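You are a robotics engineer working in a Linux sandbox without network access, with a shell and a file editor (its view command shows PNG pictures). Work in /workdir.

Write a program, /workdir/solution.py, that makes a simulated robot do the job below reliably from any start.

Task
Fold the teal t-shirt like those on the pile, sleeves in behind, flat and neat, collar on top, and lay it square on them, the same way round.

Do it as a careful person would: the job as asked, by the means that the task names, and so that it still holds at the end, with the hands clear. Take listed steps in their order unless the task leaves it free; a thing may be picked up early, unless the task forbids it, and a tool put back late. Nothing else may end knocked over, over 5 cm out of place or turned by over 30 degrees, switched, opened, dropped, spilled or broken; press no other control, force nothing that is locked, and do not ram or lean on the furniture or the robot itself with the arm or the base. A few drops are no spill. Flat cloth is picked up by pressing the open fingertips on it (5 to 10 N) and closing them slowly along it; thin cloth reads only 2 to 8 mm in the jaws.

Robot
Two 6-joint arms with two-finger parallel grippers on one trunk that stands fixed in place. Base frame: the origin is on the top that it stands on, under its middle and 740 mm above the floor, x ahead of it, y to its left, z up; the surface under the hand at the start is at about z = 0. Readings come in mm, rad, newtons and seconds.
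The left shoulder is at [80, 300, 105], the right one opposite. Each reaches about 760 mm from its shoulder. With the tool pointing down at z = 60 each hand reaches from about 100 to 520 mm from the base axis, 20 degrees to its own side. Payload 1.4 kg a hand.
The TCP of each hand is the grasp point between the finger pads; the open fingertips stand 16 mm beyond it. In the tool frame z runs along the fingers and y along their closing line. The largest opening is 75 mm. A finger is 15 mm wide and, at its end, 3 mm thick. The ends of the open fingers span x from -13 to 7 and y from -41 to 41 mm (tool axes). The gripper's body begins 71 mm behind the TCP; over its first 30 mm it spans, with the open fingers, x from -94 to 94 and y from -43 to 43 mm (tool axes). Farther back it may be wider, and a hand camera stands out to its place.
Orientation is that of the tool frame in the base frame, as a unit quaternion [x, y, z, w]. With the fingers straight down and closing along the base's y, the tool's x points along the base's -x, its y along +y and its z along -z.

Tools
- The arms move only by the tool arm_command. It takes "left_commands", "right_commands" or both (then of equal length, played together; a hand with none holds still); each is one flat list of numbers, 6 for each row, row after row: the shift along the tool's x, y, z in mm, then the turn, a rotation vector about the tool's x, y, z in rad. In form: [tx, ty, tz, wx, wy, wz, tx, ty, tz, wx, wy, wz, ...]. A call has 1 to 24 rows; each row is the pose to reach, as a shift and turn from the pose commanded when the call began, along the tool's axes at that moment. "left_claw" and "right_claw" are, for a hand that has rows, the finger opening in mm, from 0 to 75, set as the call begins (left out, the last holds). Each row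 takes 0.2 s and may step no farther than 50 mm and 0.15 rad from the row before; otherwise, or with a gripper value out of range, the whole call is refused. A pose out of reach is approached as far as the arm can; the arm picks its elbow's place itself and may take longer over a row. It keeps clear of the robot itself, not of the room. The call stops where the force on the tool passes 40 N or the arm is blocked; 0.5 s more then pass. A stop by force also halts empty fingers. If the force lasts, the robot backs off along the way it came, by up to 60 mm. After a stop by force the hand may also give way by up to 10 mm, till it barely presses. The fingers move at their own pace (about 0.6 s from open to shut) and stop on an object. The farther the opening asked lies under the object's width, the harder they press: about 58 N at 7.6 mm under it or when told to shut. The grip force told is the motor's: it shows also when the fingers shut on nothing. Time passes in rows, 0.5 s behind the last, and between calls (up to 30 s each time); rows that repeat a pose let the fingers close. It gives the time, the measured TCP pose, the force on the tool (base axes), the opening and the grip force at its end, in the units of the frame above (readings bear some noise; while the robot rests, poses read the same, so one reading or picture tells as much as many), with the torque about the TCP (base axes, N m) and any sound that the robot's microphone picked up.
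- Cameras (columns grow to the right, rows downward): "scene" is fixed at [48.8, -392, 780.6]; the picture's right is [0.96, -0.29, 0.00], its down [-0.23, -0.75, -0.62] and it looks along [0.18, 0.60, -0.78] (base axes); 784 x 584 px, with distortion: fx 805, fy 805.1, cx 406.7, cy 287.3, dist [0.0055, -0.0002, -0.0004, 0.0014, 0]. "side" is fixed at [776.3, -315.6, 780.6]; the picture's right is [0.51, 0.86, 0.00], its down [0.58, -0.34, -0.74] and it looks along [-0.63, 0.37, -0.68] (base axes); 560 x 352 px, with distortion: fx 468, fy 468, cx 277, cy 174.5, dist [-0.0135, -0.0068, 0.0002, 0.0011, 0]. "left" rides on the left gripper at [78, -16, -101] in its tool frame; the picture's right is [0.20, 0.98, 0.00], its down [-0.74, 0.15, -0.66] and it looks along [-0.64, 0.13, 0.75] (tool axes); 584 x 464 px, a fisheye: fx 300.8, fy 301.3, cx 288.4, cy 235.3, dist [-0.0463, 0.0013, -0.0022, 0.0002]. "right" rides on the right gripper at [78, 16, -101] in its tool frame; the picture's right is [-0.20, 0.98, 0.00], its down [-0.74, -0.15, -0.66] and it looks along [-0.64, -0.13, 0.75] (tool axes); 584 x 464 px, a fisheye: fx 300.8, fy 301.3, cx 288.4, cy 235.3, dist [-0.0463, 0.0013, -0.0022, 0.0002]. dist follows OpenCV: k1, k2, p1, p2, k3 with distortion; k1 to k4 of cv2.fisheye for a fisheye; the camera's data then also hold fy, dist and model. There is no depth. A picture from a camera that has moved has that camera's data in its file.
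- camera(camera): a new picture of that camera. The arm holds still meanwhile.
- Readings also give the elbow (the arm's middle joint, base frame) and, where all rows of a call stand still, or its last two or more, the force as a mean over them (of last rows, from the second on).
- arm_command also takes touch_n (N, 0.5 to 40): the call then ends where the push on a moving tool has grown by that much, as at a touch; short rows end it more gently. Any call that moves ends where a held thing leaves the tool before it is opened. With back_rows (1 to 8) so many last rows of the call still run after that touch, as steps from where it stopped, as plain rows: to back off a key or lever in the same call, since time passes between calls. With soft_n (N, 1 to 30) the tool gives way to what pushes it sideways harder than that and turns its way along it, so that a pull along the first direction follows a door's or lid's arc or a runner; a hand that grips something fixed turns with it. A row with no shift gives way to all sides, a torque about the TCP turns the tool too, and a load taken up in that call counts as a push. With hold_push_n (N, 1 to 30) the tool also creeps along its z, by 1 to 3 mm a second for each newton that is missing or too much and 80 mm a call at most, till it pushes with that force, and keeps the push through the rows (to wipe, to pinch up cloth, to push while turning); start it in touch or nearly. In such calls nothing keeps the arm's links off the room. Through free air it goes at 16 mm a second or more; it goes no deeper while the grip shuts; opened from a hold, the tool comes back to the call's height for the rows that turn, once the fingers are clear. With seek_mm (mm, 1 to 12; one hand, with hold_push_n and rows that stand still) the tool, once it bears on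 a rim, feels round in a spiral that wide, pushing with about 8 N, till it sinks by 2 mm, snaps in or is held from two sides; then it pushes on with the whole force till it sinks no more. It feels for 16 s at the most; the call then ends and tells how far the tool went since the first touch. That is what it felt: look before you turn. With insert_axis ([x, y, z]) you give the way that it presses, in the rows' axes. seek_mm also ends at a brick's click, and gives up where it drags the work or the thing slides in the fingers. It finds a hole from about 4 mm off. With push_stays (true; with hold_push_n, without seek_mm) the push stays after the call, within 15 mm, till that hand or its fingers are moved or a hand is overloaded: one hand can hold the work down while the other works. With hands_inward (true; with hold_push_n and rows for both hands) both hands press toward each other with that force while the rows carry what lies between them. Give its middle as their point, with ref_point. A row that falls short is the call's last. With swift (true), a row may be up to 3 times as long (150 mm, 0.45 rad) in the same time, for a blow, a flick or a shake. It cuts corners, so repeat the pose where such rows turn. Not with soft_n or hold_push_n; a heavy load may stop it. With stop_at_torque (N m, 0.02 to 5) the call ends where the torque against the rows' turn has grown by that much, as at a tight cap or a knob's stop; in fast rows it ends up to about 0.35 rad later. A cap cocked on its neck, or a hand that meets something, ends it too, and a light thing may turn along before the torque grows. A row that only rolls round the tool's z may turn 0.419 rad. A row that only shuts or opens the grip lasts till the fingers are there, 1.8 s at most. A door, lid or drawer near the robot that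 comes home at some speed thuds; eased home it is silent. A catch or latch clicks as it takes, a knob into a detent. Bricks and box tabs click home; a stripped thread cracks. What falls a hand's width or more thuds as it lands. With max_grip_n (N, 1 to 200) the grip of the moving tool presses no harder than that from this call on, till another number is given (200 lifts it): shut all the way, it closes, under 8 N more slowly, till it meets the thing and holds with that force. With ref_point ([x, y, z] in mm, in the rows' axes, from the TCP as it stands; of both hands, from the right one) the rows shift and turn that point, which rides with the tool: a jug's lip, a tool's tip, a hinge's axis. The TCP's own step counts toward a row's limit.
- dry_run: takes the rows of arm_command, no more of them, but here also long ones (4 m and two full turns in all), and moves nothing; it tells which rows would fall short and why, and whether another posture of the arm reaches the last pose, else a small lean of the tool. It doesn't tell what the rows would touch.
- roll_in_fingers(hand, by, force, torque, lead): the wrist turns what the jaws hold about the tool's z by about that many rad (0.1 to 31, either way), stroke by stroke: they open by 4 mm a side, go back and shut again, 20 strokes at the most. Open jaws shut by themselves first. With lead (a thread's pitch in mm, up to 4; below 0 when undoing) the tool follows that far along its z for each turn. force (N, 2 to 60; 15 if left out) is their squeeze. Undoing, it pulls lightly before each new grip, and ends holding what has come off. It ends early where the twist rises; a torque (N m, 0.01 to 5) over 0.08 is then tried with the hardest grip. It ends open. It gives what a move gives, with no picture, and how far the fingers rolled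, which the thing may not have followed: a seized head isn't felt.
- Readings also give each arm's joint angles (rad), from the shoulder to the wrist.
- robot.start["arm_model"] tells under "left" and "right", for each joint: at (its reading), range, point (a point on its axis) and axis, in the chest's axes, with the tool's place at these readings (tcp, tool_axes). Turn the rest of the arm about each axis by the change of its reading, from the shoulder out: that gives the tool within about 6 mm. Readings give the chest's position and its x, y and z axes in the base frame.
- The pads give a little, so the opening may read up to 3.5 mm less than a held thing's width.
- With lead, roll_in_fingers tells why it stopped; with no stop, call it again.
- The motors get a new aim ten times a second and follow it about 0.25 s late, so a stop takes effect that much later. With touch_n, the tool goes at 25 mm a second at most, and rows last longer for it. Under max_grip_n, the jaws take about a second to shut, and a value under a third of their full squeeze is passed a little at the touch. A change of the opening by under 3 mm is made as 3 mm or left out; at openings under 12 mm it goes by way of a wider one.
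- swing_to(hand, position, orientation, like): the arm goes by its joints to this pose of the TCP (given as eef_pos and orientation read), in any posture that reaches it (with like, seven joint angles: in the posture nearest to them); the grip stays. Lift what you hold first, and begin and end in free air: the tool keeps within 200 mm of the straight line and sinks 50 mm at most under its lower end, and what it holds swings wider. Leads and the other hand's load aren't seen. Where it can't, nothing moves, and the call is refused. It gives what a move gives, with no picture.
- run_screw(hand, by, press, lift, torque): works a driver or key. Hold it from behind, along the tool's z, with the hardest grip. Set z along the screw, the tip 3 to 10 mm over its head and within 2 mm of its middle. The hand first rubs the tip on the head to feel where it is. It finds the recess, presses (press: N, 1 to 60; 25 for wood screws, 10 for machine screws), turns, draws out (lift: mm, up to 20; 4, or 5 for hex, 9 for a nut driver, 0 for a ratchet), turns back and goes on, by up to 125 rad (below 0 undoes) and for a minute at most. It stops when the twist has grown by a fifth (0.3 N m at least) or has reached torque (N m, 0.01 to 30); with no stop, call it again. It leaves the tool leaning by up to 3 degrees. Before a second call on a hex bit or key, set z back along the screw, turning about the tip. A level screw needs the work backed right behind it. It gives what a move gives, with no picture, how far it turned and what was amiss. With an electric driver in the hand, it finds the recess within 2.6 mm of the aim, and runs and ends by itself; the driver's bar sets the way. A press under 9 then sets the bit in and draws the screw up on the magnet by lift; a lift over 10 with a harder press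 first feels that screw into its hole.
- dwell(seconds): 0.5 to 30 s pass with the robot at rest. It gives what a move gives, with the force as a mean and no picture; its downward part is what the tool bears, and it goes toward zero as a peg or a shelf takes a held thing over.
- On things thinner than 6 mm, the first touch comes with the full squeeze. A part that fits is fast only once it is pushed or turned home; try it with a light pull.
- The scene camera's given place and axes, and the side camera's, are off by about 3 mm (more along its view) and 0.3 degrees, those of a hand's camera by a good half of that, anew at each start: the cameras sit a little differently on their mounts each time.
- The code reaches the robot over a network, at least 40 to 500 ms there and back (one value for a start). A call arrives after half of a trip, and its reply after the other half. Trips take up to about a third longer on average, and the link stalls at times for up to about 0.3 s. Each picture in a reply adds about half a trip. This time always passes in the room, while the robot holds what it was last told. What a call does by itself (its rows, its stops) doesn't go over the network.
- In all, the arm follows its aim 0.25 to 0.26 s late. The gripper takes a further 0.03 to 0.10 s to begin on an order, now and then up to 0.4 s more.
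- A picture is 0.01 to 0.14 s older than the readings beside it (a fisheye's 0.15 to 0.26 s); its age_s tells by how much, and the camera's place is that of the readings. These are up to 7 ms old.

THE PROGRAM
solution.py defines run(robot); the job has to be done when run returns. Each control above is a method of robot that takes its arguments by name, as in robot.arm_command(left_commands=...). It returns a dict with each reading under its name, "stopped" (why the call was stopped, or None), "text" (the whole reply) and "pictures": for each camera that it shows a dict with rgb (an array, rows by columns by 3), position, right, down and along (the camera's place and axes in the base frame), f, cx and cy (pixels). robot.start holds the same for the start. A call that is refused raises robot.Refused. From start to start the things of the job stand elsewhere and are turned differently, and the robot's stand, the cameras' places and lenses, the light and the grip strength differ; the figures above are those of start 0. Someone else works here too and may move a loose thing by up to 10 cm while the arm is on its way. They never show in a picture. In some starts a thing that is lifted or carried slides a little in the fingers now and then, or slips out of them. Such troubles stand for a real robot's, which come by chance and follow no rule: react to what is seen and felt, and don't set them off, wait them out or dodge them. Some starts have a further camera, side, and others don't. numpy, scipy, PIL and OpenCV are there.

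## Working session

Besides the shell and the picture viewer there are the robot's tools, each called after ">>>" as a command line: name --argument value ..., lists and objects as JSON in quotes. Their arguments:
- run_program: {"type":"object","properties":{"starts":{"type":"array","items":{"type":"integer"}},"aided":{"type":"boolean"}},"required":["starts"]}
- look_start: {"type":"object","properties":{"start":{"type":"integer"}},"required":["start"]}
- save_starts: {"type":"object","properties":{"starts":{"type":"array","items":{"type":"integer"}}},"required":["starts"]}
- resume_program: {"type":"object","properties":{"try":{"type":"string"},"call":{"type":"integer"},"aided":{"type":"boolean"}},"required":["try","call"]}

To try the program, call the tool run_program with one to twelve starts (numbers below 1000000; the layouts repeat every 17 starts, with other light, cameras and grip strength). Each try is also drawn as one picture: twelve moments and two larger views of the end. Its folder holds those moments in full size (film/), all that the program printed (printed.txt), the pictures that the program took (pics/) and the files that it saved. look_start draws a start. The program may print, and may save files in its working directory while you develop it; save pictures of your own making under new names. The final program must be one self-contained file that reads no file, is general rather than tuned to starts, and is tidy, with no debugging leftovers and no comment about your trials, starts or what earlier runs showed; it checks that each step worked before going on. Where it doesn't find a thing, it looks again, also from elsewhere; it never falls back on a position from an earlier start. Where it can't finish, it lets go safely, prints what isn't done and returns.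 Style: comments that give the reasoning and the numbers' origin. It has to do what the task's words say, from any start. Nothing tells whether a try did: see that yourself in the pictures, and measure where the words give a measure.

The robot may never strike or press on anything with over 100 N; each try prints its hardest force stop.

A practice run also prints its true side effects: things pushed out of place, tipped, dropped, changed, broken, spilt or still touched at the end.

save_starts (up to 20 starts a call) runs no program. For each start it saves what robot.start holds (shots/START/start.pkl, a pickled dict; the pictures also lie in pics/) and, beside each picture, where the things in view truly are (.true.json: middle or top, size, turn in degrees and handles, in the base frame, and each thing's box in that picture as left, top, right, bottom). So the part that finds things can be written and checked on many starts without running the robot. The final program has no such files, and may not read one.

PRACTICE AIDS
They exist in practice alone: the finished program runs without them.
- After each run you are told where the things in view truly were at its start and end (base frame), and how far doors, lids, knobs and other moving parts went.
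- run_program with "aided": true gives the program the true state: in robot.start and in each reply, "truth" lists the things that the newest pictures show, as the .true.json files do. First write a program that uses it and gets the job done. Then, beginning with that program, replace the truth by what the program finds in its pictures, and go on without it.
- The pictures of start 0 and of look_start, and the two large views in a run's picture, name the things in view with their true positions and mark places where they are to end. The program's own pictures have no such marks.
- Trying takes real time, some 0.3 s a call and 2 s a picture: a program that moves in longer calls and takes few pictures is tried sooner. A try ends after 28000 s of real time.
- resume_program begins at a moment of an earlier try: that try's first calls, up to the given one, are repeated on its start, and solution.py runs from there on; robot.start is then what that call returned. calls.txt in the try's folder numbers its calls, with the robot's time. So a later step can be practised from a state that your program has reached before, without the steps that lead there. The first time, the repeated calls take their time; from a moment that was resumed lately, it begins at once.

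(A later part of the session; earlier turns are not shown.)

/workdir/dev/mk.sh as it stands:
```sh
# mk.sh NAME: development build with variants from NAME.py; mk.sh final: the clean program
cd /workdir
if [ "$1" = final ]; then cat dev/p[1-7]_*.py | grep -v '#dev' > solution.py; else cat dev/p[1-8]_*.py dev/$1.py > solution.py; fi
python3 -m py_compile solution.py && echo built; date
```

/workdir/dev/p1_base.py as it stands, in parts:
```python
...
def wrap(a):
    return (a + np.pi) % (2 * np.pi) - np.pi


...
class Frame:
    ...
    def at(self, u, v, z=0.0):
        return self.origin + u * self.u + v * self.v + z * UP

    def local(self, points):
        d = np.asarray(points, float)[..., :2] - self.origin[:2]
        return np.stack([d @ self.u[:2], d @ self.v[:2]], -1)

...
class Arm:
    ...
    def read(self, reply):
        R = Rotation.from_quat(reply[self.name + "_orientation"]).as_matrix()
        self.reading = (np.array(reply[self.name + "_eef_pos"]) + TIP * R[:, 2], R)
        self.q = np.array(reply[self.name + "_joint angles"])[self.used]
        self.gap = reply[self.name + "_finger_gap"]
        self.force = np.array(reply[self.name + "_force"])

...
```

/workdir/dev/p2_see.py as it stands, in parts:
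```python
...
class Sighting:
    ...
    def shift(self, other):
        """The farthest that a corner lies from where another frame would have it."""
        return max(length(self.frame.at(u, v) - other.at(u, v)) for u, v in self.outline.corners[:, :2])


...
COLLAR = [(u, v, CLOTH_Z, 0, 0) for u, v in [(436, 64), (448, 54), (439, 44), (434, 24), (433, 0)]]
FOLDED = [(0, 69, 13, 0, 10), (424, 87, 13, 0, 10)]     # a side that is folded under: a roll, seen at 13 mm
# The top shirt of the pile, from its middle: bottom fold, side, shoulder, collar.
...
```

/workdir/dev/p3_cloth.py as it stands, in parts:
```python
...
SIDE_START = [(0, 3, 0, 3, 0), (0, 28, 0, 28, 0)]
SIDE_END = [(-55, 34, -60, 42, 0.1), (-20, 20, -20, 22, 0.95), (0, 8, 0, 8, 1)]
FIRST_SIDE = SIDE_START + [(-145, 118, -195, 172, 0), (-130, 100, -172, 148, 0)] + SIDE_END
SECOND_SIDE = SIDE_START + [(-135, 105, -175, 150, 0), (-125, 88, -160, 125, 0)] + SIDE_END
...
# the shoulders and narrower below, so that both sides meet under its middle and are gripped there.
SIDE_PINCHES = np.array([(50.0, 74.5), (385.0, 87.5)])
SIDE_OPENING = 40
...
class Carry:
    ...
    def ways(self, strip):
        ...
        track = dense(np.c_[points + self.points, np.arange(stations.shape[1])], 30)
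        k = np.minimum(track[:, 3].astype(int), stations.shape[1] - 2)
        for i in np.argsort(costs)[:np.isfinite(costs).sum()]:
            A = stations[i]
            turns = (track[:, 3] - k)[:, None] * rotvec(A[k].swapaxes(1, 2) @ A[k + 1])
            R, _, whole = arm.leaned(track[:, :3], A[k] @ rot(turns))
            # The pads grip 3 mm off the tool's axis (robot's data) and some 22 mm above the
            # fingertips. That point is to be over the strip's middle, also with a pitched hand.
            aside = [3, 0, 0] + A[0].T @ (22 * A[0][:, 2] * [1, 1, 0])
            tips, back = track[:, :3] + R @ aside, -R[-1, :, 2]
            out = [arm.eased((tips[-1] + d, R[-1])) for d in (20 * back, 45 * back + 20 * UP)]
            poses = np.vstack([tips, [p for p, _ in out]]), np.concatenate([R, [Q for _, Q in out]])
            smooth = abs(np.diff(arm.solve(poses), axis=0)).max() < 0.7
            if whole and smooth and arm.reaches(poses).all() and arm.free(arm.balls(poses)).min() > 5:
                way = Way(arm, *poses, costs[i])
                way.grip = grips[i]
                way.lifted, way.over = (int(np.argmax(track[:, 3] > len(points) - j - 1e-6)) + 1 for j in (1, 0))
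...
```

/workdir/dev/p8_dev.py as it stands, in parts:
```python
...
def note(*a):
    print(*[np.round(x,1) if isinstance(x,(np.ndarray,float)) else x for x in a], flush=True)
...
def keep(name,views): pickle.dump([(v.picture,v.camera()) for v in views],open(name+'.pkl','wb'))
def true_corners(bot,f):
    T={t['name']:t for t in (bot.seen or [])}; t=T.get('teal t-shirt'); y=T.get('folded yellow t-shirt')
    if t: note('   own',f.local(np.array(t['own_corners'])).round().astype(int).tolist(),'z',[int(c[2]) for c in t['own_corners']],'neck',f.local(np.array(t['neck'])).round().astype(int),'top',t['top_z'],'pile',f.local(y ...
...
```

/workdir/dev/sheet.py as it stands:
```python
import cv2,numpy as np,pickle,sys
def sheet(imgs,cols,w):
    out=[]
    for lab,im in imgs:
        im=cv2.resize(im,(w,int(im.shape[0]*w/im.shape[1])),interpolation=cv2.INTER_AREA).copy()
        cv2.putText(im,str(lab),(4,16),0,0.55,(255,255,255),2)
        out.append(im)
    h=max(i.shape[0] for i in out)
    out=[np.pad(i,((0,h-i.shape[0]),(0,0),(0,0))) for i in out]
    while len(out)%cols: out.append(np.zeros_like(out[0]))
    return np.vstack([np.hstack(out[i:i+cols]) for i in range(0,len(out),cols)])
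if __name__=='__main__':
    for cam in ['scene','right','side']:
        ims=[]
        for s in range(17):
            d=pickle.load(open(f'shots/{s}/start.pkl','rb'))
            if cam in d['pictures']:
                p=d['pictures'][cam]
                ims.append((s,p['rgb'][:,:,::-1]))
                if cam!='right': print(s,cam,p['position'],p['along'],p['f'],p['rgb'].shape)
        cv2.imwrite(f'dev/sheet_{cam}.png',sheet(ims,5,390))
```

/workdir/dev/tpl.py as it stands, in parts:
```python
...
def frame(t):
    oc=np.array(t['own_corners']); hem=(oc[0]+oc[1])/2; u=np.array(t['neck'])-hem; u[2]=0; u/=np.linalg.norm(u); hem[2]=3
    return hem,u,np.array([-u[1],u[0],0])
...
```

```bash
cd /workdir/dev; cat p4_job.py; cat p8*.py; cat e25.py
```

```text
# ---------------------------------------------------------------- the job

# Poses for look_pose. The first three show the table's middle from postures as different as the
# folds will use, which is what the calibration needs; the others show it farther out.
FIRST_LOOKS = [(15, 330, 125, 35), (55, 170, 130, -35), (30, 400, 100, 10, 20)]
WIDER_LOOKS = [(25, 250, 220, 0, 20), (-20, 250, 220, 0, 10), (-60, 250, 220, 0, 10)]
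TWO_PLIES = 2.3     # the jaws read under 2 mm on one ply of the shirt and 2.9 or more on both
EMPTY = 0.8         # and under this on none
TRIES = 3


class Job:
    def __init__(self, robot):
        self.bot = Robot(robot)
        self.arms = self.bot.arms
        self.folded = []        # the sides that lie folded under
        self.shirt = None       # the latest sighting of the shirt
        self.pile = None        # the pile's frame
        self.carrier = None     # the arm nearer to the pile
        self.holding = []       # the ways of the hands that hold cloth
        self.left_to_do = "the shirt is not folded and not on the pile"

    # ---- looking

    def look_around(self, poses):
        views = []
        for pose in poses:
            self.bot.travel({h: look_pose(arm, *pose) for h, arm in self.arms.items()}, claws=dict.fromkeys(HANDS, 0))
            views += [self.bot.look(h) for h in HANDS]
        return views

    def look_down_on(self, arm, points, lowest=130):
        """One hand looks, with its fingers shut and the other hand out of the way."""
        goals = {h: other.park for h, other in self.arms.items()}
        self.bot.travel({**goals, arm.name: vantage(arm, np.array(points), lowest)}, claws=dict.fromkeys(HANDS, 0))
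        return self.bot.look(arm.name)

    def find_shirt(self):
        """Find the spread shirt, and with its known outline calibrate the arms and cameras."""
        views = [View(picture, self.arms.get(camera)) for camera, picture in self.bot.reply["pictures"].items()]
        cameras = list(self.bot.reply["pictures"])
        for poses in (FIRST_LOOKS, FIRST_LOOKS + WIDER_LOOKS):
            views += self.look_around(poses)
            frame, cover = shirt_outline().find(views, rad(np.arange(0, 360, 5)))
            self.shirt = shirt_outline().fit(views, calibrate(views, self.arms, frame))
            note("shirt", self.shirt.frame, cover * 100, self.shirt.match * 100); keep("first", views)  #dev
            if cover > 0.5 and self.shirt.match > 0.6:
                self.bot.mounts.update({c: view.own for c, view in zip(cameras, views) if c in self.bot.mounts})
                return views
            for arm in self.arms.values():
                arm.error = Arm.ERROR_MEAN.copy()
            cameras = list(self.bot.mounts)
            views = [self.bot.look(c) for c in cameras]
        raise GiveUp("no spread teal shirt was found")

    def survey(self, frame, states):
        """See where the shirt lies now, and in which of these states of folding. If it isn't
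        plainly seen near the frame, look again where it seems to be, higher and with all cameras."""
        for attempt in range(TRIES):
            points = [frame.at(u, v, 10) for u in (95, 220, 345) for v in (-100, 0, 100)]
            views = [self.look_down_on(arm, points, 130 + 40 * attempt) for arm in self.arms.values()]
            views += [self.bot.look(c) for c in self.bot.mounts if attempt]
            sightings = []
            for folded in states:
                rough, cover = shirt_outline(folded).find(views, frame.yaw + rad(np.arange(-40, 41, 5)))
                seen = shirt_outline(folded).fit(views, rough)
                sightings.append((seen.match * min(cover / 0.7, 1), seen, folded))
                note("  survey", folded, seen.frame, cover * 100, seen.match * 100, [seen.loose_corners(s)[:, 1].round() for s in folded])  #dev
            score, seen, folded = max(sightings, key=lambda s: s[0])
            keep("a%d" % (len(states[0]) - 1), views); picture("a%d" % (len(states[0]) - 1), views, seen.frame, (-60, 500), (-280, 280), 10); true_corners(self.bot, seen.frame)  #dev
            near = length(seen.frame.at(220, 0) - frame.at(220, 0)) < 60
            if score > (0.6 if near and attempt < TRIES - 1 else 0.45) and (near or attempt):
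                self.shirt, self.folded = seen, folded
                return
            frame = seen.frame if score > 0.2 else frame
        raise GiveUp("the shirt no longer lies flat enough to be folded")

    def pile_in(self, views):
        """The pile's frame in these views, and whether it is sure. The collar's notch and the
        sloping shoulders tell its ends apart: the wrong way round misses by 1 mm more on average."""
        frame, cover = PILE.find(views, rad(np.arange(0, 180, 6)))
        both = [PILE.fit(views, frame.moved(turn=turn)) for turn in (0, np.pi)]
        miss = [np.minimum(abs(seen.misses), 8).sum() / max(len(seen.misses), 1) for seen in both]
        seen = both[np.argmin(miss)]
        note("  pile", seen.frame, cover * 100, seen.match * 100, np.array(miss) * 10)  #dev
        if cover < 0.2:     # the print's yellow sun covers less than that
            return None, False
        return (seen.frame, abs(miss[0] - miss[1]) > 0.4) if seen.match > 0.7 else (frame, False)

    def pile_views(self, frame, z):
        """Two views from the carrying hand; what its fingers hide in one shows in the other."""
        return [self.look_down_on(self.carrier, [frame.at(u, v, z) for u, v in (
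            (-125, -105), (125, 105), (0, 0), (125 * s, -105 * s), (125 * s, 0), (0, -105 * s))], 150) for s in (-1, 1)]

    def find_pile(self, guess):
        for _ in range(TRIES + 1):
            if guess is None:
                views = self.look_around(WIDER_LOOKS) + [self.bot.look(c) for c in self.bot.mounts]
                guess = self.pile_in(views)[0]
                continue
            self.carrier = min(self.arms.values(), key=lambda arm: length(arm.base - guess.origin))
            frame, sure = self.pile_in(self.pile_views(guess, PILE_TOP))
            if sure and length(frame.origin - guess.origin) < 60:
                self.pile = frame
                return
            guess = frame
        raise GiveUp("the pile was not found")

    def shirt_moved(self, hands):
        """A last look before a pinch, for someone may have moved the shirt since the survey."""
        views = [self.bot.look(c) for c in (*hands, "scene")]
        seen = self.shirt.outline.stiff().fit(views, self.shirt.frame)
        note("  hover", seen.shift(self.shirt.frame), seen.match * 100, len(seen.misses))  #dev
        return seen.match < 0.45 or seen.shift(self.shirt.frame) > 18

    # ---- handling cloth

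    def approach(self, plans, opening):
        """Go to hover over the first plan's pinch that the robot's own check passes too."""
        for plan in islice(plans, 6):
            there = self.bot.travel({w.name: hover(w.poses[0]) for w in plan}, claws={w.name: opening for w in plan})
            rows = {w.name: [w.arm.pressing(w.poses[0], 10), *map(w.arm.for_motors, w.poses[::len(w.poses) // 23 + 1])]
                    for w in plan}
            note(" plan", there, [(w.name, round(w.cost), w.poses[0][0].round().tolist(), round(np.degrees(bearing(-w.poses[0][1][:, 0]))), round(np.degrees(np.arccos(min(1, -w.poses[0][1][2, 2]))))) for w in plan])  #dev
            if there and "fall short" not in self.bot.robot.dry_run(**self.bot.commands(rows))["text"]:
                return plan
        raise GiveUp("the hands can't reach the places to pinch")

    def pinch(self, plan, opening, newtons):
        """Press the open fingertips on the cloth and shut them along it. A hand that gets less
        than the shirt's front and back tries again, pressing harder."""
        todo, self.holding = list(plan), list(plan)
        for push in np.linspace(newtons, 10, TRIES):
            rows = self.bot.rows({w.name: [raised(w.poses[0], 18), raised(w.poses[0], 7)] for w in todo}, 20)
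            for w in todo:
                above, pressing = rows[w.name][-1], w.arm.pressing(w.poses[0], push)
                rows[w.name] += [between(above, pressing, t) for t in (0.35, 0.7, 1)]
            if not self.bot.play(rows):
                break
            self.bot.hold(rows, claws=dict.fromkeys(rows, 0))
            note("   shut", [(w.name, (w.arm.pose[0] - w.poses[0][0]).round().tolist(), w.arm.gap, float(w.arm.force[2])) for w in todo])  #dev
            todo = [w for w in todo if w.arm.gap < TWO_PLIES]
            if not todo:
                return True
            self.bot.move({w.name: [raised(w.poses[0], 18)] for w in todo}, step=6, claws={w.name: opening for w in todo}, rest=2)
        self.let_go()
        return False

    def follow(self, plan, first, last, step=32, rest=0):
        """Run the ways' poses first to last. True if that went through with the cloth still held."""
        whole = self.bot.move({w.name: w.poses[first:last] for w in plan}, step, rest=rest)
        return whole and all(w.arm.gap > EMPTY for w in plan)

    def got_to(self, way, first, last):
        """The number of the pose at which a hand was stopped."""
        return first + int(np.argmin([length(p - way.arm.pose[0]) for p, _ in way.poses[first:last]]))

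    def put_back(self, plan, last):
        """Lay the cloth down again along the way it came, so that it lies as it lay."""
        at = self.got_to(plan[0], 0, last)
        self.bot.move({w.name: w.poses[at:0:-1] + [raised(w.poses[0], 5)] for w in plan}, 32)
        self.let_go()

    def let_go(self, out=None):
        """Open just enough to free the cloth, since the fingers lie in its fold, and draw out."""
        claws = {w.name: 28 for w in self.holding if w.arm.gap < 28}
        out = out or {w.name: [hover(w.arm.pose)] for w in self.holding}
        self.holding = []
        self.bot.hold(out, claws)
        self.bot.move(out, 30)

    def lay_down(self, plan, first):
        """The way's end. A stop is no reason to leave the cloth in the air: it goes on from there."""
        if not self.follow(plan, first, -2):
            self.follow(plan, self.got_to(plan[0], first, -2), -2)
        note("   down", [(w.name, (w.arm.pose[0] - w.poses[-3][0]).round().tolist(), w.arm.gap) for w in plan], self.bot.reply["clock"])  #dev
        self.let_go({w.name: w.poses[-2:] for w in plan})

    # ---- the steps

    def fold_side(self):
        frame, pinches = self.shirt.frame, SIDE_PINCHES.copy()
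        if self.folded:
            # what the first side came out too wide or narrow, the second makes up for in part
            profile, side, goal = SECOND_SIDE, -self.folded[0], frame
            widths = abs(self.shirt.loose_corners(-side)[:, 1])
            pinches[:, 1] += np.clip(0.7 * (np.array(FOLDED)[:, 1] - widths), -8, 8)
        else:
            profile = FIRST_SIDE
            side, goal = first_fold(self.arms, frame, self.pile, Carry(self.carrier, self.pile))
        note("side", side, (frame.local(goal.at(217, 0)) - [217, 0]).round(), np.degrees(wrap(goal.yaw - frame.yaw)), pinches[:, 1], self.bot.reply["clock"])  #dev
        plan = self.approach(side_folds(self.arms, profile, frame, side, goal, pinches), SIDE_OPENING)
        if self.shirt_moved(HANDS) or not self.pinch(plan, SIDE_OPENING, 7):
            return self.survey(frame, [self.folded])
        top = int(np.argmax([p[2] for p, _ in plan[1].poses])) + 1
        if not self.follow(plan, 1, top):
            self.put_back(plan, top)
            return self.survey(frame, [self.folded])
        self.lay_down(plan, top)
        self.survey(goal, [self.folded + [side], self.folded])

    def carry(self):
        """Fold the strip in half on its way to the pile. True once it is let go there."""
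        self.find_pile(self.pile)
        strip = self.shirt.axis()
        note("carry", strip, self.bot.reply["clock"])  #dev
        plan = self.approach(([way] for way in Carry(self.carrier, self.pile).ways(strip)), Carry.OPENING)
        way = plan[0]
        note("   grip flip %d pitch %.0f" % (way.grip // 11 * 2 - 1, Carry.PITCHES[way.grip]), ' '.join('%d/%d' % x if x[1] else '%d' % x[0] for x in way.info))  #dev
        if self.shirt_moved([way.name]) or not self.pinch(plan, Carry.OPENING, 8):
            self.survey(strip, [self.folded])
            return False
        # the pauses and the slower rows let the hanging shirt's swing die down
        if not (self.follow(plan, 1, way.lifted, rest=2) and self.follow(plan, way.lifted, way.over, 22, rest=3)):
            self.put_back(plan, way.over)
            self.survey(strip, [self.folded])
            return False
        way = self.follow_pile(way, strip)
        self.lay_down([way], way.over)
        return True

    def follow_pile(self, way, strip):
        """The pile shows beside the hanging shirt. If it has been moved, go on to its new place."""
        views = [self.bot.look(way.name), self.bot.look("scene")]
        seen = PILE.fit(views, self.pile)
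        note("  over", self.pile.local(seen.frame.origin), np.degrees(seen.frame.yaw - self.pile.yaw), seen.match * 100, len(seen.misses)); keep("over", views)  #dev
        if seen.match > 0.5 and seen.shift(self.pile) < 20:
            return way
        rough, cover = PILE.find(views, self.pile.yaw + rad(np.arange(-40, 41, 5)))
        seen = PILE.fit(views, rough)
        if cover < 0.3 or seen.match < 0.6 or seen.shift(self.pile) < 20:
            return way
        self.pile = seen.frame
        for other in Carry(way.arm, self.pile).ways(strip):
            if other.grip == way.grip:
                self.follow([other], other.over - 1, other.over, 22, rest=3)
                return other
        self.put_back([way], way.over)
        raise GiveUp("the pile was moved out of the hand's reach")

    def faults(self):
        """What is amiss with the packet on the pile, by the measures of a neat fold."""
        views = self.pile_views(self.pile, 52)
        seen = PACKET.fit(views, self.pile)
        corners = self.pile.local([seen.frame.at(u, v) for u, v in seen.outline.corners[:, :2]])
        low, high = corners.min(0), corners.max(0)
        keep("end", views); picture("end", views, self.pile, (-200, 200), (-200, 200), 60, seen); true_corners(self.bot, self.pile)  #dev
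        note("RESULT", low, high, "near", seen.outline.corners[PACKET.corners[:, 0] < -100, :2].round().tolist(), "turn", np.degrees(wrap(seen.axis().yaw - self.pile.yaw)), "match", seen.match * 100, "out", int(np.sum(seen.misses > 15)), self.bot.reply["clock"])  #dev
        checks = [(seen.match > 0.6, "the shirt does not lie as a smooth, square packet on the pile"),
                  (abs(high - low - PILE_SIZE).max() < 25, "the packet's size is over 25 mm from the pile's"),
                  (abs(np.r_[high - PILE_SIZE / 2, low + PILE_SIZE / 2]).max() < 25, "an edge is over 25 mm from the pile's"),
                  (np.mean(seen.misses > 15) < 0.03, "cloth sticks out of the packet")]
        return [fault for good, fault in checks if not good]

    def work(self):
        views = self.find_shirt()
        self.find_pile(self.pile_in(views)[0])
        for _ in range(3 + TRIES):      # three steps, and some that have to be done again
            if len(self.folded) < 2:
                self.fold_side()
                self.left_to_do = "%d of 2 sides are folded, and the shirt is not on the pile" % len(self.folded)
            elif self.carry():
                self.left_to_do = "the shirt is laid on the pile but not checked"
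                self.left_to_do = "; ".join(self.faults())
                return
        raise GiveUp("the cloth could not be kept hold of")

    def finish(self):
        """Put down what is still held, and take the hands clear."""
        if self.holding:
            self.bot.move({w.name: [w.arm.eased(raised(w.arm.pose, min(PILE_TOP + 30 - w.arm.pose[0][2], 0)))]
                           for w in self.holding}, 25)
            self.let_go()
        self.bot.travel({h: arm.park for h, arm in self.arms.items()})


def run(robot):
    begin(robot)  #dev
    job = Job(robot)
    try:
        job.work()
    except (GiveUp, robot.Refused) as reason:
        job.left_to_do += " (%s)" % reason
    finally:
        try:
            job.finish()
        except robot.Refused as reason:
            print("The hands could not be drawn back:", reason)
    print("Not done: " + job.left_to_do if job.left_to_do else "The shirt lies folded on the pile.")


import os, pickle, time
LOG=[]
def note(*a):
    print(*[np.round(x,1) if isinstance(x,(np.ndarray,float)) else x for x in a], flush=True)
def variant():
    return int(os.getcwd().split('start')[-1].split('_')[0])
def keep(name,views): pickle.dump([(v.picture,v.camera()) for v in views],open(name+'.pkl','wb'))
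def true_corners(bot,f):
    T={t['name']:t for t in (bot.seen or [])}; t=T.get('teal t-shirt'); y=T.get('folded yellow t-shirt')
    if t: note('   own',f.local(np.array(t['own_corners'])).round().astype(int).tolist(),'z',[int(c[2]) for c in t['own_corners']],'neck',f.local(np.array(t['neck'])).round().astype(int),'top',t['top_z'],'pile',f.local(y['centre']).round() if y else '', t.get('size'), f.local(t['centre']).round() if 'centre' in t else '')
def picture(name,views,f,u,v,z,seen=None):
    im=topdown(views,f,u,v,z)
    if seen is not None:
        for a,b in PILE.points[::6,:2]: cv2.circle(im,(int(v[1]-b),int(u[1]-a)),0,(0,0,0),-1)
    cv2.imwrite(name+'.png',im)
def begin(robot):
    import sys; sys.stdout=open('log.txt','w')
    if 'vary' in globals(): vary(variant())
def topdown(views,frame,u=(-80,520),v=(-320,320),z=4,cell=1.):
    P=grid(frame,u,v,z,cell); tot=0; w=1e-9
    for vw in views:
        d=P-vw.camera()[0]; s=(d[...,2]**2/(d**2).sum(-1))**4/(d**2).sum(-1)*1e5*vw.picture['f']**2/9e4
        ok=(vw.bright>150)&((abs(vw.green)>.04)|(vw.warm>.12)|((vw.bright>560)&bool(vw.arm)))
        k=(vw.sample(ok,P)*s)**2
        tot=tot+vw.sample(vw.picture['rgb'],P)*k[...,None]; w=w+k
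    im=(tot/w[...,None]).astype('u1')[::-1,::-1,::-1].copy()
    for a in np.arange(np.ceil(u[0]/50)*50,u[1],50):
        for b in np.arange(np.ceil(v[0]/50)*50,v[1],50): cv2.drawMarker(im,(int((v[1]-b)/cell)-1,int((u[1]-a)/cell)-1),(255,255,255) if a and b else (0,0,255),0,5)
    return im
def vary(n):
    global SECOND_SIDE,FOLDED
    k=n//17%4; note('variant',k)
    if k&1: SIDE_PINCHES[:,1]=(83,94); FOLDED=[(0,77,13,0,10),(424,92,13,0,10)]
    else: SIDE_PINCHES[:,1]=(73.5,94); FOLDED=[(0,66,13,0,10),(424,92,13,0,10)]
    if k&2: SECOND_SIDE = SIDE_START + [(-140, 112, -185, 165, 0), (-127, 95, -165, 140, 0)] + SIDE_END
```

```bash
cd /workdir/dev; cat sum.sh own.sh; sh sum.sh 036 | head -80; cat ms.py; grep -n "LAY" off.py | head -3; sed -n 1,40p off.py
```

```text
cd /workdir; for d in runs/$1_start*; do n=${d##*start}; python3 - $d/log.txt $n <<'P'
import sys,re
L=open(sys.argv[1]).read().split('\n'); n=int(sys.argv[2]); g=lambda k:[l for l in L if l.strip().startswith(k)]
sq=lambda s:re.sub(r'\s+',' ',s).replace('.]',']').replace('. ',' ').replace('[ ','[').replace('array','').replace('(','').replace(')','')
sv=[l for l in g('survey') if re.match(r'\s*survey \[-?1, -?1\]',l)]
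gaps=[re.findall(r'\], ([\d.]+), ',l) for l in g('shut')]
print(n,'L%d'%(n%17),*[sq(l) for l in g('variant')],sq(g('side')[0])[5:].rsplit('[',1)[0] if g('side') else '','| strip',sq(sv[-1].split('deg)')[1]) if sv else '','| gap',' '.join('/'.join(x) for x in gaps),'|',sq(g('grip')[-1])[5:] if g('grip') else '')
for l in g('RESULT'): print('     ',sq(l)[7:],'top',*re.findall(r'top ([\d.]+)',g('own')[-1] if g('own') else ''))
for l in L:
    if re.search('cut short|Not done|Error',l): print('     !',l[:200])
P
done
cd /workdir; for d in runs/$1_start*; do python3 - $d/log.txt ${d##*start} <<'P'
import sys,re
L=open(sys.argv[1]).read().split('\n')
o=[l for l in L if l.strip().startswith('own')]
s=[l for l in L if l.startswith('side')]
out=[]
for l in o:
    c=eval(re.search(r'own (\[\[.*?\]\])',l).group(1)); t=re.search(r'top ([\d.]+)',l).group(1)
    out.append('hem %4d %4d slv R(%3d %4d) L(%3d %4d) top %2.0f'%(c[1][1],c[0][1],*c[2],*c[3],float(t)))
print(sys.argv[2],re.sub(r'\s+','',s[0][5:]).split('[')[1].rstrip(']'),' | '.join(out))
P
done
751 L3 variant 0 -1 [-0 -60] 5.0  | strip  85.67648 88.3 [[-68., -101], [67., 88]] | gap 4.2/3.8 4.0/4.0 7.0 |  flip 1 pitch -6 10 40 60 30 20 20 0 -10
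      [-111.4 -82.5] [120.4 116.8] near [[-103.0, -75.0], [-105.0, 79.0]] turn 6.3 match 83.9 out 0 119.4 top 85.0
754 L6 variant 0 1 [-0 30] 5.0  | strip  89.244446 89.9 [[70., 96], [-69., -97]] | gap 4.1/4.3 2.9/3.8 6.7 |  flip -1 pitch 0 0 20 30 40 30 20 40 40
      [-117.2 -103.6] [115.5 99.8] near [[-112.0, -81.0], [-106.0, 82.0]] turn -0.1 match 93.9 out 0 118.7 top 82.0
762 L14 variant 0 -1 [-0 -120] 5.0  | strip  72.23887 90.8 [[-49., -105], [45., 94]] | gap 4.2/3.6 3.4/3.9 7.5 |  flip 1 pitch 6 0 30 50/5 30 30 20 40 30
      [-112.8 -82.9] [115 101.4] near [[-110.0, -69.0], [-97.0, 78.0]] turn 2.4 match 73.3 out 5 120.7 top 84.0
768 L3 variant 1 -1 [-0 -90] 25.0  | strip  83.184204 88.5 [[-79., -93], [78., 93]] | gap 4.2/3.6 3.0/3.3 4.5 |  flip -1 pitch 0 0 20 30 40 30 20 30 20
      [-116 -101.8] [110.6 88.2] near [[-100.0, -95.0], [-103.0, 75.0]] turn -1.4 match 75.6 out 7 134.5 top 85.0
771 L6 variant 1 1 [0 30] 5.0  | strip  75.75779 83.4 [[82., 83], [-83., -82]] | gap 4.3/4.3 1.9/2.7 4.1 3.5 |  flip -1 pitch 0 0 20 30 30 30 20 40 40
      [-110.3 -94.7] [119.1 119.8] near [[-111.0, -82.0], [-101.0, 77.0]] turn 6.4 match 78.5 out 0 115.1 top 87.0
     ! Not done: the packet's size is over 25 mm from the pile's; an edge is over 25 mm from the pile's
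779 L14 variant 1 -1 [0 -120] 5.0  | strip  85.15029 86.5 [[-80., -96], [83., 89]] | gap 3.3/3.5 3.7/3.5 7.9 |  flip 1 pitch 6 0 30 60 30 30 20 40 30
      [-115 -104.4] [126.5 94.8] near [[-103.0, -94.0], [-101.0, 65.0]] turn -4.0 match 73.3 out 3 111.7 top 97.0
785 L3 variant 2 -1 [0 -60] 5.0  | strip  73.6197 84.5 [[-68., -79], [67., 85]] | gap 3.6/3.3 3.3/3.0 8.6 |  flip 1 pitch -6 10 40 60 30 20 20 0 -10
      [-111.7 -82.6] [115.1 89.4] near [[-101.0, -77.0], [-107.0, 65.0]] turn 1.5 match 89.1 out 0 124.3 top 88.0
788 L6 variant 2 1 [0 30] 5.0  | strip  86.08424 87.0 [[77., 92], [-77., -87]] | gap 4.3/3.8 3.8/3.5 5.4 |  flip -1 pitch 0 0 20 30 30 30 20 40 40
      [-123 -98.3] [113 104] near [[-119.0, -71.0], [-105.0, 88.0]] turn 2.2 match 87.3 out 0 119.7 top 80.0
796 L14 variant 2 -1 [0 -120] 5.0  | strip  71.76342 91.7 [[-55., -98], [51., 94]] | gap 3.9/3.4 3.1/3.6 8.1 |  flip 1 pitch 6 0 30 60 30 30 20 40 30
      [-115.8 -81.4] [116.7 98.4] near [[-107.0, -74.0], [-112.0, 68.0]] turn 2.6 match 72.3 out 0 124.5 top 83.0
802 L3 variant 3 -1 [0 -90] 25.0  | strip  83.064964 85.2 [[-77., -90], [80., 92]] | gap 4.4/3.5 3.0/4.1 6.4 |  flip -1 pitch 0 0 20 30 40 30 20 30 20
      [-122.9 -100.4] [118.7 92.8] near [[-124.0, -92.0], [-92.0, 58.0]] turn 8.0 match 89.3 out 0 128.7 top 99.0
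805 L6 variant 3 1 [0 30] 5.0  | strip  85.009094 83.6 [[80., 95], [-78., -93]] | gap 3.0/3.4 2.4/3.5 6.0 |  flip -1 pitch 0 0 20 30 30 30 20 40 40
      [-128.9 -109.8] [123.4 84.7] near [[-120.0, -89.0], [-107.0, 69.0]] turn -3.6 match 89.0 out 0 119.2 top 82.0
813 L14 variant 3 -1 [0 -120] 5.0  | strip  83.426216 82.3 [[-84., -96], [81., 98]] | gap 4.3/3.2 3.5/3.8 3.5 |  flip 1 pitch 6 0 30 60 30 30 20 30 20
      [-105.2 -93.5] [134.1 113.9] near [[-104.0, -38.0], [-96.0, 80.0]] turn 4.7 match 65.9 out 5 112.8 top 91.0
# contact sheet of one file from every start of a run: ms.py RUN cols width file [file...]
import sys,cv2,glob,os,numpy as np
sys.path.insert(0,'/workdir/dev')
from sheet import sheet
run=sys.argv[1]; cols=int(sys.argv[2]); w=int(sys.argv[3])
ds=sorted(glob.glob(f'/workdir/runs/{run}_start*'),key=lambda d:int(d.split('start')[-1].split('_')[0]))
only=os.environ.get('S'); 
if only: ds=[d for d in ds if d.split('start')[-1] in only.split(',')]
items=[]
for d in ds:
    for p in sys.argv[4:]:
        idx=-1
        if '@' in p: p,idx=p.split('@'); idx=int(idx)
        fs=sorted(glob.glob(f'{d}/{p}'))
        try: im=cv2.imread(fs[idx]); nm=os.path.basename(fs[idx])[:-4]
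        except IndexError: im=None
        if im is None: continue
        c=os.environ.get('C')
        if c: x0,y0,x1,y1=map(int,c.split(',')); im=im[y0:y1,x0:x1]
        items.append((d.split('start')[-1]+' '+nm,im))
cv2.imwrite('/workdir/dev/v.png',sheet(items,cols,w))
9:LAY={0:((152,-191),50,(498,-328),55),1:((112,108),-7,(381,-321),-17),2:((130,75),1,(316,-400),28),3:((122,62),-6.5,(309,-384),7),4:((178,28),15,(348,-330),24),5:((160,151),-11.5,(295,-350),-8),6:((107,-126),18,(261,-517),-26),7:((226,-108),57,(423,-302),74),8:((165,82),2,(352,-386),22),9:((156,14),18,(365,-392),-10),10:((108,-17),11.5,(287,-400),-28),11:((160,0),17,(299,-408),14),12:((151,-200),56,(421,-280),66),13:((161,-45),40,(475,-335),77),14:((174,164),-20,(318,-377),-8),15:((159,132),-19,(271,-352),25),16:((156,22),-12,(338,-437),5)}
# offline helper: loads the library and a saved start
import pickle,glob,sys,numpy as np,time
G={}
def lib():
    src=''.join(open(f).read() for f in sorted(glob.glob('/workdir/dev/p[1-8]_*.py')))
    exec(compile(src,'lib','exec'),G); return G
class Fake:
    def __init__(s,n): s.start=pickle.load(open(f'/workdir/shots/{n}/start.pkl','rb'))
LAY={0:((152,-191),50,(498,-328),55),1:((112,108),-7,(381,-321),-17),2:((130,75),1,(316,-400),28),3:((122,62),-6.5,(309,-384),7),4:((178,28),15,(348,-330),24),5:((160,151),-11.5,(295,-350),-8),6:((107,-126),18,(261,-517),-26),7:((226,-108),57,(423,-302),74),8:((165,82),2,(352,-386),22),9:((156,14),18,(365,-392),-10),10:((108,-17),11.5,(287,-400),-28),11:((160,0),17,(299,-408),14),12:((151,-200),56,(421,-280),66),13:((161,-45),40,(475,-335),77),14:((174,164),-20,(318,-377),-8),15:((159,132),-19,(271,-352),25),16:((156,22),-12,(338,-437),5)}
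```

View /workdir/start0/pics/000_scene.png

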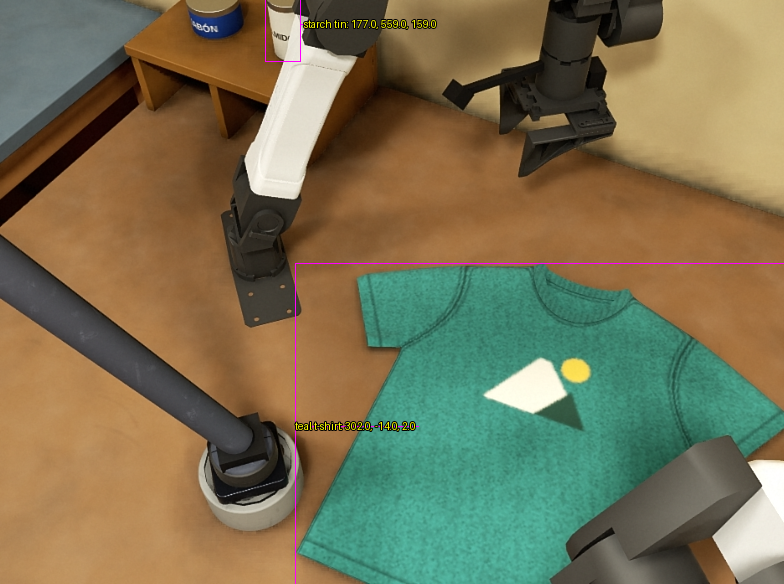

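```bash
cd /workdir/dev; python3 - <<'E'
import re
def sub(f,a,b):
    s=open(f).read(); assert s.count(a)==1,(f,a,s.count(a)); open(f,'w').write(s.replace(a,b))
sub('p3_cloth.py','[(50.0, 74.5), (385.0, 87.5)]','[(50.0, 73.0), (385.0, 92.5)]')
sub('p2_see.py','FOLDED = [(0, 69, 13, 0, 10), (424, 87, 13, 0, 10)]','FOLDED = [(0, 66, 13, 0, 10), (424, 91, 13, 0, 10)]')
sub('p3_cloth.py','aside = [3, 0, 0] +','aside = [6, 0, 0] +')
sub('p4_job.py','''        note("  hover", seen.shift(self.shirt.frame), seen.match * 100, len(seen.misses))  #dev''',
'''        note("  hover", seen.shift(self.shirt.frame), seen.match * 100, len(seen.misses), self.shirt.frame.local(seen.frame.at(206, 0)) - [206, 0], np.degrees(wrap(seen.frame.yaw - self.shirt.frame.yaw))); keep("hover%d" % len(self.folded), views); true_corners(self.bot, self.shirt.frame, "hov")  #dev''')
sub('p8_dev.py','def true_corners(bot,f):','def true_corners(bot,f,tag="own"):')
sub('p8_dev.py',"note('   own',","note('   '+tag,")
E
cat > e26.py <<'E'
def vary(n):
    global SECOND_SIDE,FIRST_SIDE
    k=n//17%4; note('variant',k)
    if k&1: FIRST_SIDE = SIDE_START + [(-148, 118, -205, 175, 0), (-138, 100, -190, 148, 0), (-105, 82, -140, 125, 0)] + SIDE_END
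    if k&2: SECOND_SIDE = SIDE_START + [(-118, 90, -175, 150, 0), (-110, 76, -160, 125, 0)] + SIDE_END
E
sh mk.sh e26; python3 - <<'E'
for k,ls in ((0,(0,7,15)),(1,(1,10,12)),(2,(2,14,11)),(3,(5,3,13))):
    print([ (48+k)*17+l for l in ls])
E
```

```text
built
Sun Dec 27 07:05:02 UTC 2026
[816, 823, 831]
[834, 843, 845]
[852, 864, 861]
[872, 870, 880]
```

>>> run_program --starts '[816,823,831,834,843,845,852,864,861,872,870,880]' --aided true

```text
start 816: the program ran to its end; ended at 107 s after 66 calls; force stops 0; side effects: none; picture: runs/037_start816/film.png
truly, at the start (base frame, mm): teal t-shirt middle [302.0, -14.0, 2.0], its own corners (two of the hem, then the upper outer ends) [[25.0, -83.0, 2.0], [279.0, -299.0, 2.0], [568.0, -90.0, 3.0], [183.0, 236.0, 3.0]], the middle of its top edge [433.0, 140.0, 2.0], 100% lying open; folded yellow t-shirt middle [498.0, -328.0, 31.0], turned -35.0 degrees; folded red t-shirt middle [507.0, -318.0, 10.0], turned -37.0 degrees; starch tin middle [177.0, 559.0, 159.0], turned -45.0 degrees
truly, at the end (base frame, mm): teal t-shirt middle [506.0, -338.0, 59.0], its own corners (two of the hem, then the upper outer ends) [[556.0, -298.0, 55.0], [533.0, -271.0, 50.0], [504.0, -263.0, 51.0], [582.0, -302.0, 62.0]], the middle of its top edge [601.0, -272.0, 58.0], 24% lying open; folded yellow t-shirt middle [498.0, -328.0, 31.0], turned -35.0 degrees; starch tin middle [177.0, 559.0, 159.0], turned -45.0 degrees; folded red t-shirt middle [507.0, -318.0, 10.0], turned -37.0 degrees; soap tin middle [85.0, 651.0, 139.0], turned -45.0 degrees

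start 823: the program ran to its end; ended at 97 s after 65 calls; force stops 0; side effects: none; picture: runs/037_start823/film.png
truly, at the start (base frame, mm): teal t-shirt middle [353.0, 84.0, 2.0], its own corners (two of the hem, then the upper outer ends) [[89.0, -23.0, 2.0], [364.0, -193.0, 7.0], [628.0, 45.0, 3.0], [202.0, 316.0, 2.0]], the middle of its top edge [462.0, 255.0, 2.0], 100% lying open; folded yellow t-shirt middle [423.0, -302.0, 31.0], turned -16.0 degrees; folded red t-shirt middle [435.0, -297.0, 10.0], turned -18.0 degrees; starch tin middle [177.0, 559.0, 159.0], turned -45.0 degrees
truly, at the end (base frame, mm): teal t-shirt middle [429.0, -312.0, 57.0], its own corners (two of the hem, then the upper outer ends) [[451.0, -246.0, 52.0], [447.0, -241.0, 61.0], [402.0, -217.0, 51.0], [490.0, -268.0, 72.0]], the middle of its top edge [461.0, -211.0, 45.0], 26% lying open; folded yellow t-shirt middle [423.0, -302.0, 31.0], turned -16.0 degrees; folded red t-shirt middle [435.0, -297.0, 10.0], turned -18.0 degrees; starch tin middle [177.0, 559.0, 159.0], turned -45.0 degrees; soap tin middle [85.0, 651.0, 139.0], turned -45.0 degrees

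start 831: the program ran to its end; ended at 140 s after 65 calls; force stops 0; side effects: none; picture: runs/037_start831/film.png
truly, at the start (base frame, mm): teal t-shirt middle [378.0, 57.0, 2.0], its own corners (two of the hem, then the upper outer ends) [[213.0, 290.0, 2.0], [105.0, -25.0, 2.0], [405.0, -219.0, 3.0], [568.0, 259.0, 3.0]], the middle of its top edge [570.0, -9.0, 2.0], 100% lying open; folded yellow t-shirt middle [271.0, -352.0, 31.0], turned -65.0 degrees; folded red t-shirt middle [283.0, -356.0, 10.0], turned -68.0 degrees; starch tin middle [620.0, 470.0, 159.0], turned -90.0 degrees; button tin middle [620.0, -510.0, 146.0], turned -90.0 degrees; soap tin middle [620.0, 600.0, 139.0], turned -90.0 degrees
truly, at the end (base frame, mm): teal t-shirt middle [264.0, -359.0, 61.0], its own corners (two of the hem, then the upper outer ends) [[334.0, -345.0, 50.0], [338.0, -318.0, 46.0], [301.0, -292.0, 49.0], [348.0, -371.0, 71.0]], the middle of its top edge [361.0, -312.0, 43.0], 23% lying open; folded yellow t-shirt middle [271.0, -352.0, 31.0], turned -65.0 degrees; folded red t-shirt middle [283.0, -356.0, 10.0], turned -68.0 degrees; starch tin middle [620.0, 470.0, 159.0], turned -90.0 degrees; button tin middle [620.0, -510.0, 146.0], turned -90.0 degrees; soap tin middle [620.0, 600.0, 139.0], turned -90.0 degrees

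start 834: the program ran to its end; ended at 121 s after 66 calls; force stops 0; side effects: none; picture: runs/037_start834/film.png
truly, at the start (base frame, mm): teal t-shirt middle [342.0, 78.0, 2.0], its own corners (two of the hem, then the upper outer ends) [[134.0, 273.0, 2.0], [91.0, -57.0, 2.0], [423.0, -187.0, 3.0], [489.0, 313.0, 3.0]], the middle of its top edge [543.0, 52.0, 2.0], 100% lying open; folded yellow t-shirt middle [381.0, -321.0, 31.0], turned -107.0 degrees; folded red t-shirt middle [388.0, -331.0, 10.0], turned -109.0 degrees; button tin middle [670.0, -460.0, 146.0], turned -90.0 degrees; starch tin middle [670.0, 520.0, 159.0], turned -90.0 degrees; soap tin middle [670.0, 650.0, 139.0], turned -90.0 degrees
truly, at the end (base frame, mm): teal t-shirt middle [372.0, -316.0, 57.0], its own corners (two of the hem, then the upper outer ends) [[440.0, -339.0, 46.0], [446.0, -338.0, 54.0], [445.0, -288.0, 62.0], [430.0, -365.0, 65.0]], the middle of its top edge [481.0, -344.0, 43.0], 27% lying open; folded yellow t-shirt middle [381.0, -321.0, 31.0], turned -107.0 degrees; folded red t-shirt middle [388.0, -331.0, 10.0], turned -109.0 degrees; button tin middle [670.0, -460.0, 146.0], turned -90.0 degrees; starch tin middle [670.0, 520.0, 159.0], turned -90.0 degrees

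start 843: the program ran to its end; ended at 103 s after 57 calls; force stops 0; side effects: none; picture: runs/037_start843/film.png
truly, at the start (base frame, mm): teal t-shirt middle [335.0, 29.0, 2.0], its own corners (two of the hem, then the upper outer ends) [[75.0, 146.0, 2.0], [141.0, -180.0, 2.0], [498.0, -195.0, 3.0], [397.0, 299.0, 3.0]], the middle of its top edge [534.0, 70.0, 2.0], 100% lying open; folded yellow t-shirt middle [287.0, -400.0, 31.0], turned -118.0 degrees; folded red t-shirt middle [291.0, -407.0, 10.0], turned -120.0 degrees; starch tin middle [620.0, 470.0, 159.0], turned -90.0 degrees; button tin middle [620.0, -510.0, 146.0], turned -90.0 degrees; soap tin middle [620.0, 600.0, 139.0], turned -90.0 degrees
truly, at the end (base frame, mm): teal t-shirt middle [346.0, 27.0, 8.0], its own corners (two of the hem, then the upper outer ends) [[126.0, -32.0, 6.0], [132.0, -20.0, 1.0], [458.0, 118.0, 1.0], [481.0, 29.0, 5.0]], the middle of its top edge [533.0, 67.0, 2.0], 44% lying open; folded yellow t-shirt middle [287.0, -400.0, 31.0], turned -118.0 degrees; folded red t-shirt middle [291.0, -407.0, 10.0], turned -120.0 degrees; starch tin middle [620.0, 470.0, 159.0], turned -90.0 degrees; button tin middle [620.0, -510.0, 146.0], turned -90.0 degrees; soap tin middle [620.0, 600.0, 139.0], turned -90.0 degrees

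start 845: the program ran to its end; ended at 102 s after 65 calls; force stops 0; side effects: none; picture: runs/037_start845/film.png
truly, at the start (base frame, mm): teal t-shirt middle [280.0, -7.0, 2.0], its own corners (two of the hem, then the upper outer ends) [[13.0, -108.0, 2.0], [290.0, -292.0, 2.0], [553.0, -51.0, 3.0], [133.0, 228.0, 3.0]], the middle of its top edge [392.0, 162.0, 2.0], 100% lying open; folded yellow t-shirt middle [421.0, -280.0, 31.0], turned -24.0 degrees; folded red t-shirt middle [431.0, -273.0, 10.0], turned -27.0 degrees; starch tin middle [177.0, 559.0, 159.0], turned -45.0 degrees
truly, at the end (base frame, mm): teal t-shirt middle [429.0, -290.0, 58.0], its own corners (two of the hem, then the upper outer ends) [[458.0, -232.0, 48.0], [465.0, -229.0, 51.0], [406.0, -195.0, 48.0], [483.0, -244.0, 65.0]], the middle of its top edge [492.0, -193.0, 50.0], 25% lying open; folded yellow t-shirt middle [421.0, -280.0, 31.0], turned -24.0 degrees; folded red t-shirt middle [431.0, -273.0, 10.0], turned -27.0 degrees; starch tin middle [177.0, 559.0, 159.0], turned -45.0 degrees; soap tin middle [85.0, 651.0, 139.0], turned -45.0 degrees

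start 852: the program ran to its end; ended at 120 s after 66 calls; force stops 0; side effects: none; picture: runs/037_start852/film.png
truly, at the start (base frame, mm): teal t-shirt middle [361.0, 81.0, 2.0], its own corners (two of the hem, then the upper outer ends) [[126.0, 242.0, 2.0], [133.0, -91.0, 2.0], [481.0, -168.0, 3.0], [470.0, 336.0, 3.0]], the middle of its top edge [564.0, 86.0, 2.0], 100% lying open; folded yellow t-shirt middle [316.0, -400.0, 31.0], turned -62.0 degrees; folded red t-shirt middle [328.0, -405.0, 10.0], turned -64.0 degrees; button tin middle [670.0, -460.0, 146.0], turned -90.0 degrees; starch tin middle [670.0, 520.0, 159.0], turned -90.0 degrees; soap tin middle [670.0, 650.0, 139.0], turned -90.0 degrees
truly, at the end (base frame, mm): teal t-shirt middle [307.0, -408.0, 58.0], its own corners (two of the hem, then the upper outer ends) [[365.0, -375.0, 54.0], [378.0, -388.0, 54.0], [362.0, -343.0, 53.0], [392.0, -398.0, 66.0]], the middle of its top edge [398.0, -347.0, 43.0], 28% lying open; folded yellow t-shirt middle [316.0, -400.0, 31.0], turned -62.0 degrees; folded red t-shirt middle [328.0, -405.0, 10.0], turned -64.0 degrees; button tin middle [670.0, -460.0, 146.0], turned -90.0 degrees; starch tin middle [670.0, 520.0, 159.0], turned -90.0 degrees

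start 864: the program ran to its end; ended at 113 s after 66 calls; force stops 0; side effects: none; picture: runs/037_start864/film.png
truly, at the start (base frame, mm): teal t-shirt middle [392.0, 85.0, 2.0], its own corners (two of the hem, then the upper outer ends) [[231.0, 321.0, 2.0], [117.0, 8.0, 2.0], [413.0, -191.0, 3.0], [586.0, 283.0, 3.0]], the middle of its top edge [582.0, 16.0, 2.0], 100% lying open; folded yellow t-shirt middle [318.0, -377.0, 31.0], turned -98.0 degrees; folded red t-shirt middle [326.0, -393.0, 10.0], turned -100.0 degrees; button tin middle [670.0, -460.0, 146.0], turned -90.0 degrees; starch tin middle [670.0, 520.0, 159.0], turned -90.0 degrees; soap tin middle [670.0, 650.0, 139.0], turned -90.0 degrees
truly, at the end (base frame, mm): teal t-shirt middle [310.0, -374.0, 59.0], its own corners (two of the hem, then the upper outer ends) [[384.0, -390.0, 51.0], [392.0, -381.0, 60.0], [384.0, -347.0, 62.0], [359.0, -412.0, 68.0]], the middle of its top edge [419.0, -388.0, 48.0], 26% lying open; folded yellow t-shirt middle [318.0, -377.0, 31.0], turned -98.0 degrees; folded red t-shirt middle [326.0, -393.0, 10.0], turned -100.0 degrees; button tin middle [670.0, -460.0, 146.0], turned -90.0 degrees; starch tin middle [670.0, 520.0, 159.0], turned -90.0 degrees

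start 861: the program ran to its end; ended at 139 s after 67 calls; force stops 0; side effects: none; picture: runs/037_start861/film.png
truly, at the start (base frame, mm): teal t-shirt middle [382.0, 68.0, 2.0], its own corners (two of the hem, then the upper outer ends) [[112.0, 160.0, 2.0], [209.0, -159.0, 2.0], [565.0, -140.0, 3.0], [418.0, 342.0, 3.0]], the middle of its top edge [576.0, 127.0, 2.0], 100% lying open; folded yellow t-shirt middle [299.0, -408.0, 31.0], turned -76.0 degrees; folded red t-shirt middle [312.0, -407.0, 10.0], turned -78.0 degrees; button tin middle [620.0, -460.0, 146.0], turned -90.0 degrees; starch tin middle [620.0, 520.0, 159.0], turned -90.0 degrees; soap tin middle [620.0, 650.0, 139.0], turned -90.0 degrees
truly, at the end (base frame, mm): teal t-shirt middle [294.0, -412.0, 57.0], its own corners (two of the hem, then the upper outer ends) [[350.0, -394.0, 51.0], [359.0, -403.0, 47.0], [345.0, -347.0, 52.0], [377.0, -426.0, 61.0]], the middle of its top edge [407.0, -371.0, 42.0], 28% lying open; folded yellow t-shirt middle [299.0, -408.0, 31.0], turned -76.0 degrees; folded red t-shirt middle [312.0, -407.0, 10.0], turned -78.0 degrees; button tin middle [620.0, -460.0, 146.0], turned -90.0 degrees; starch tin middle [620.0, 520.0, 159.0], turned -90.0 degrees

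start 872: the program ran to its end; ended at 116 s after 66 calls; force stops 0; side effects: none; picture: runs/037_start872/film.png
truly, at the start (base frame, mm): teal t-shirt middle [387.0, 105.0, 2.0], its own corners (two of the hem, then the upper outer ends) [[193.0, 314.0, 2.0], [127.0, -12.0, 2.0], [449.0, -165.0, 3.0], [550.0, 329.0, 3.0]], the middle of its top edge [586.0, 64.0, 2.0], 100% lying open; folded yellow t-shirt middle [295.0, -350.0, 31.0], turned -98.0 degrees; folded red t-shirt middle [304.0, -365.0, 10.0], turned -101.0 degrees; button tin middle [670.0, -460.0, 146.0], turned -90.0 degrees; starch tin middle [670.0, 520.0, 159.0], turned -90.0 degrees; soap tin middle [670.0, 650.0, 139.0], turned -90.0 degrees
truly, at the end (base frame, mm): teal t-shirt middle [288.0, -348.0, 59.0], its own corners (two of the hem, then the upper outer ends) [[339.0, -338.0, 49.0], [348.0, -346.0, 49.0], [348.0, -315.0, 56.0], [354.0, -392.0, 57.0]], the middle of its top edge [394.0, -394.0, 43.0], 26% lying open; folded yellow t-shirt middle [295.0, -350.0, 31.0], turned -98.0 degrees; folded red t-shirt middle [304.0, -365.0, 10.0], turned -101.0 degrees; button tin middle [670.0, -460.0, 146.0], turned -90.0 degrees

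start 870: the program ran to its end; ended at 113 s after 65 calls; force stops 0; side effects: none; picture: runs/037_start870/film.png
truly, at the start (base frame, mm): teal t-shirt middle [352.0, 36.0, 2.0], its own corners (two of the hem, then the upper outer ends) [[141.0, 228.0, 2.0], [103.0, -103.0, 2.0], [437.0, -227.0, 3.0], [494.0, 274.0, 3.0]], the middle of its top edge [554.0, 13.0, 2.0], 100% lying open; folded yellow t-shirt middle [309.0, -384.0, 31.0], turned -83.0 degrees; folded red t-shirt middle [322.0, -386.0, 10.0], turned -85.0 degrees; starch tin middle [620.0, 470.0, 159.0], turned -90.0 degrees; button tin middle [620.0, -510.0, 146.0], turned -90.0 degrees; soap tin middle [620.0, 600.0, 139.0], turned -90.0 degrees
truly, at the end (base frame, mm): teal t-shirt middle [302.0, -385.0, 58.0], its own corners (two of the hem, then the upper outer ends) [[355.0, -367.0, 48.0], [363.0, -392.0, 47.0], [380.0, -344.0, 43.0], [377.0, -413.0, 57.0]], the middle of its top edge [421.0, -367.0, 42.0], 28% lying open; folded yellow t-shirt middle [309.0, -384.0, 31.0], turned -83.0 degrees; folded red t-shirt middle [322.0, -386.0, 10.0], turned -85.0 degrees; starch tin middle [620.0, 470.0, 159.0], turned -90.0 degrees; button tin middle [620.0, -510.0, 146.0], turned -90.0 degrees; soap tin middle [620.0, 600.0, 139.0], turned -90.0 degrees

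start 880: the program ran to its end; ended at 108 s after 65 calls; force stops 0; side effects: none; picture: runs/037_start880/film.png
truly, at the start (base frame, mm): teal t-shirt middle [337.0, 104.0, 2.0], its own corners (two of the hem, then the upper outer ends) [[53.0, 81.0, 2.0], [269.0, -172.0, 2.0], [588.0, -14.0, 3.0], [261.0, 370.0, 3.0]], the middle of its top edge [491.0, 236.0, 2.0], 100% lying open; folded yellow t-shirt middle [475.0, -335.0, 31.0], turned -13.0 degrees; folded red t-shirt middle [487.0, -330.0, 10.0], turned -16.0 degrees; starch tin middle [177.0, 559.0, 159.0], turned -45.0 degrees
truly, at the end (base frame, mm): teal t-shirt middle [473.0, -340.0, 59.0], its own corners (two of the hem, then the upper outer ends) [[474.0, -288.0, 50.0], [481.0, -283.0, 52.0], [475.0, -275.0, 58.0], [478.0, -268.0, 58.0]], the middle of its top edge [512.0, -228.0, 67.0], 28% lying open; folded yellow t-shirt middle [475.0, -335.0, 31.0], turned -13.0 degrees; folded red t-shirt middle [487.0, -330.0, 10.0], turned -16.0 degrees; starch tin middle [177.0, 559.0, 159.0], turned -45.0 degrees; soap tin middle [85.0, 651.0, 139.0], turned -45.0 degrees
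```

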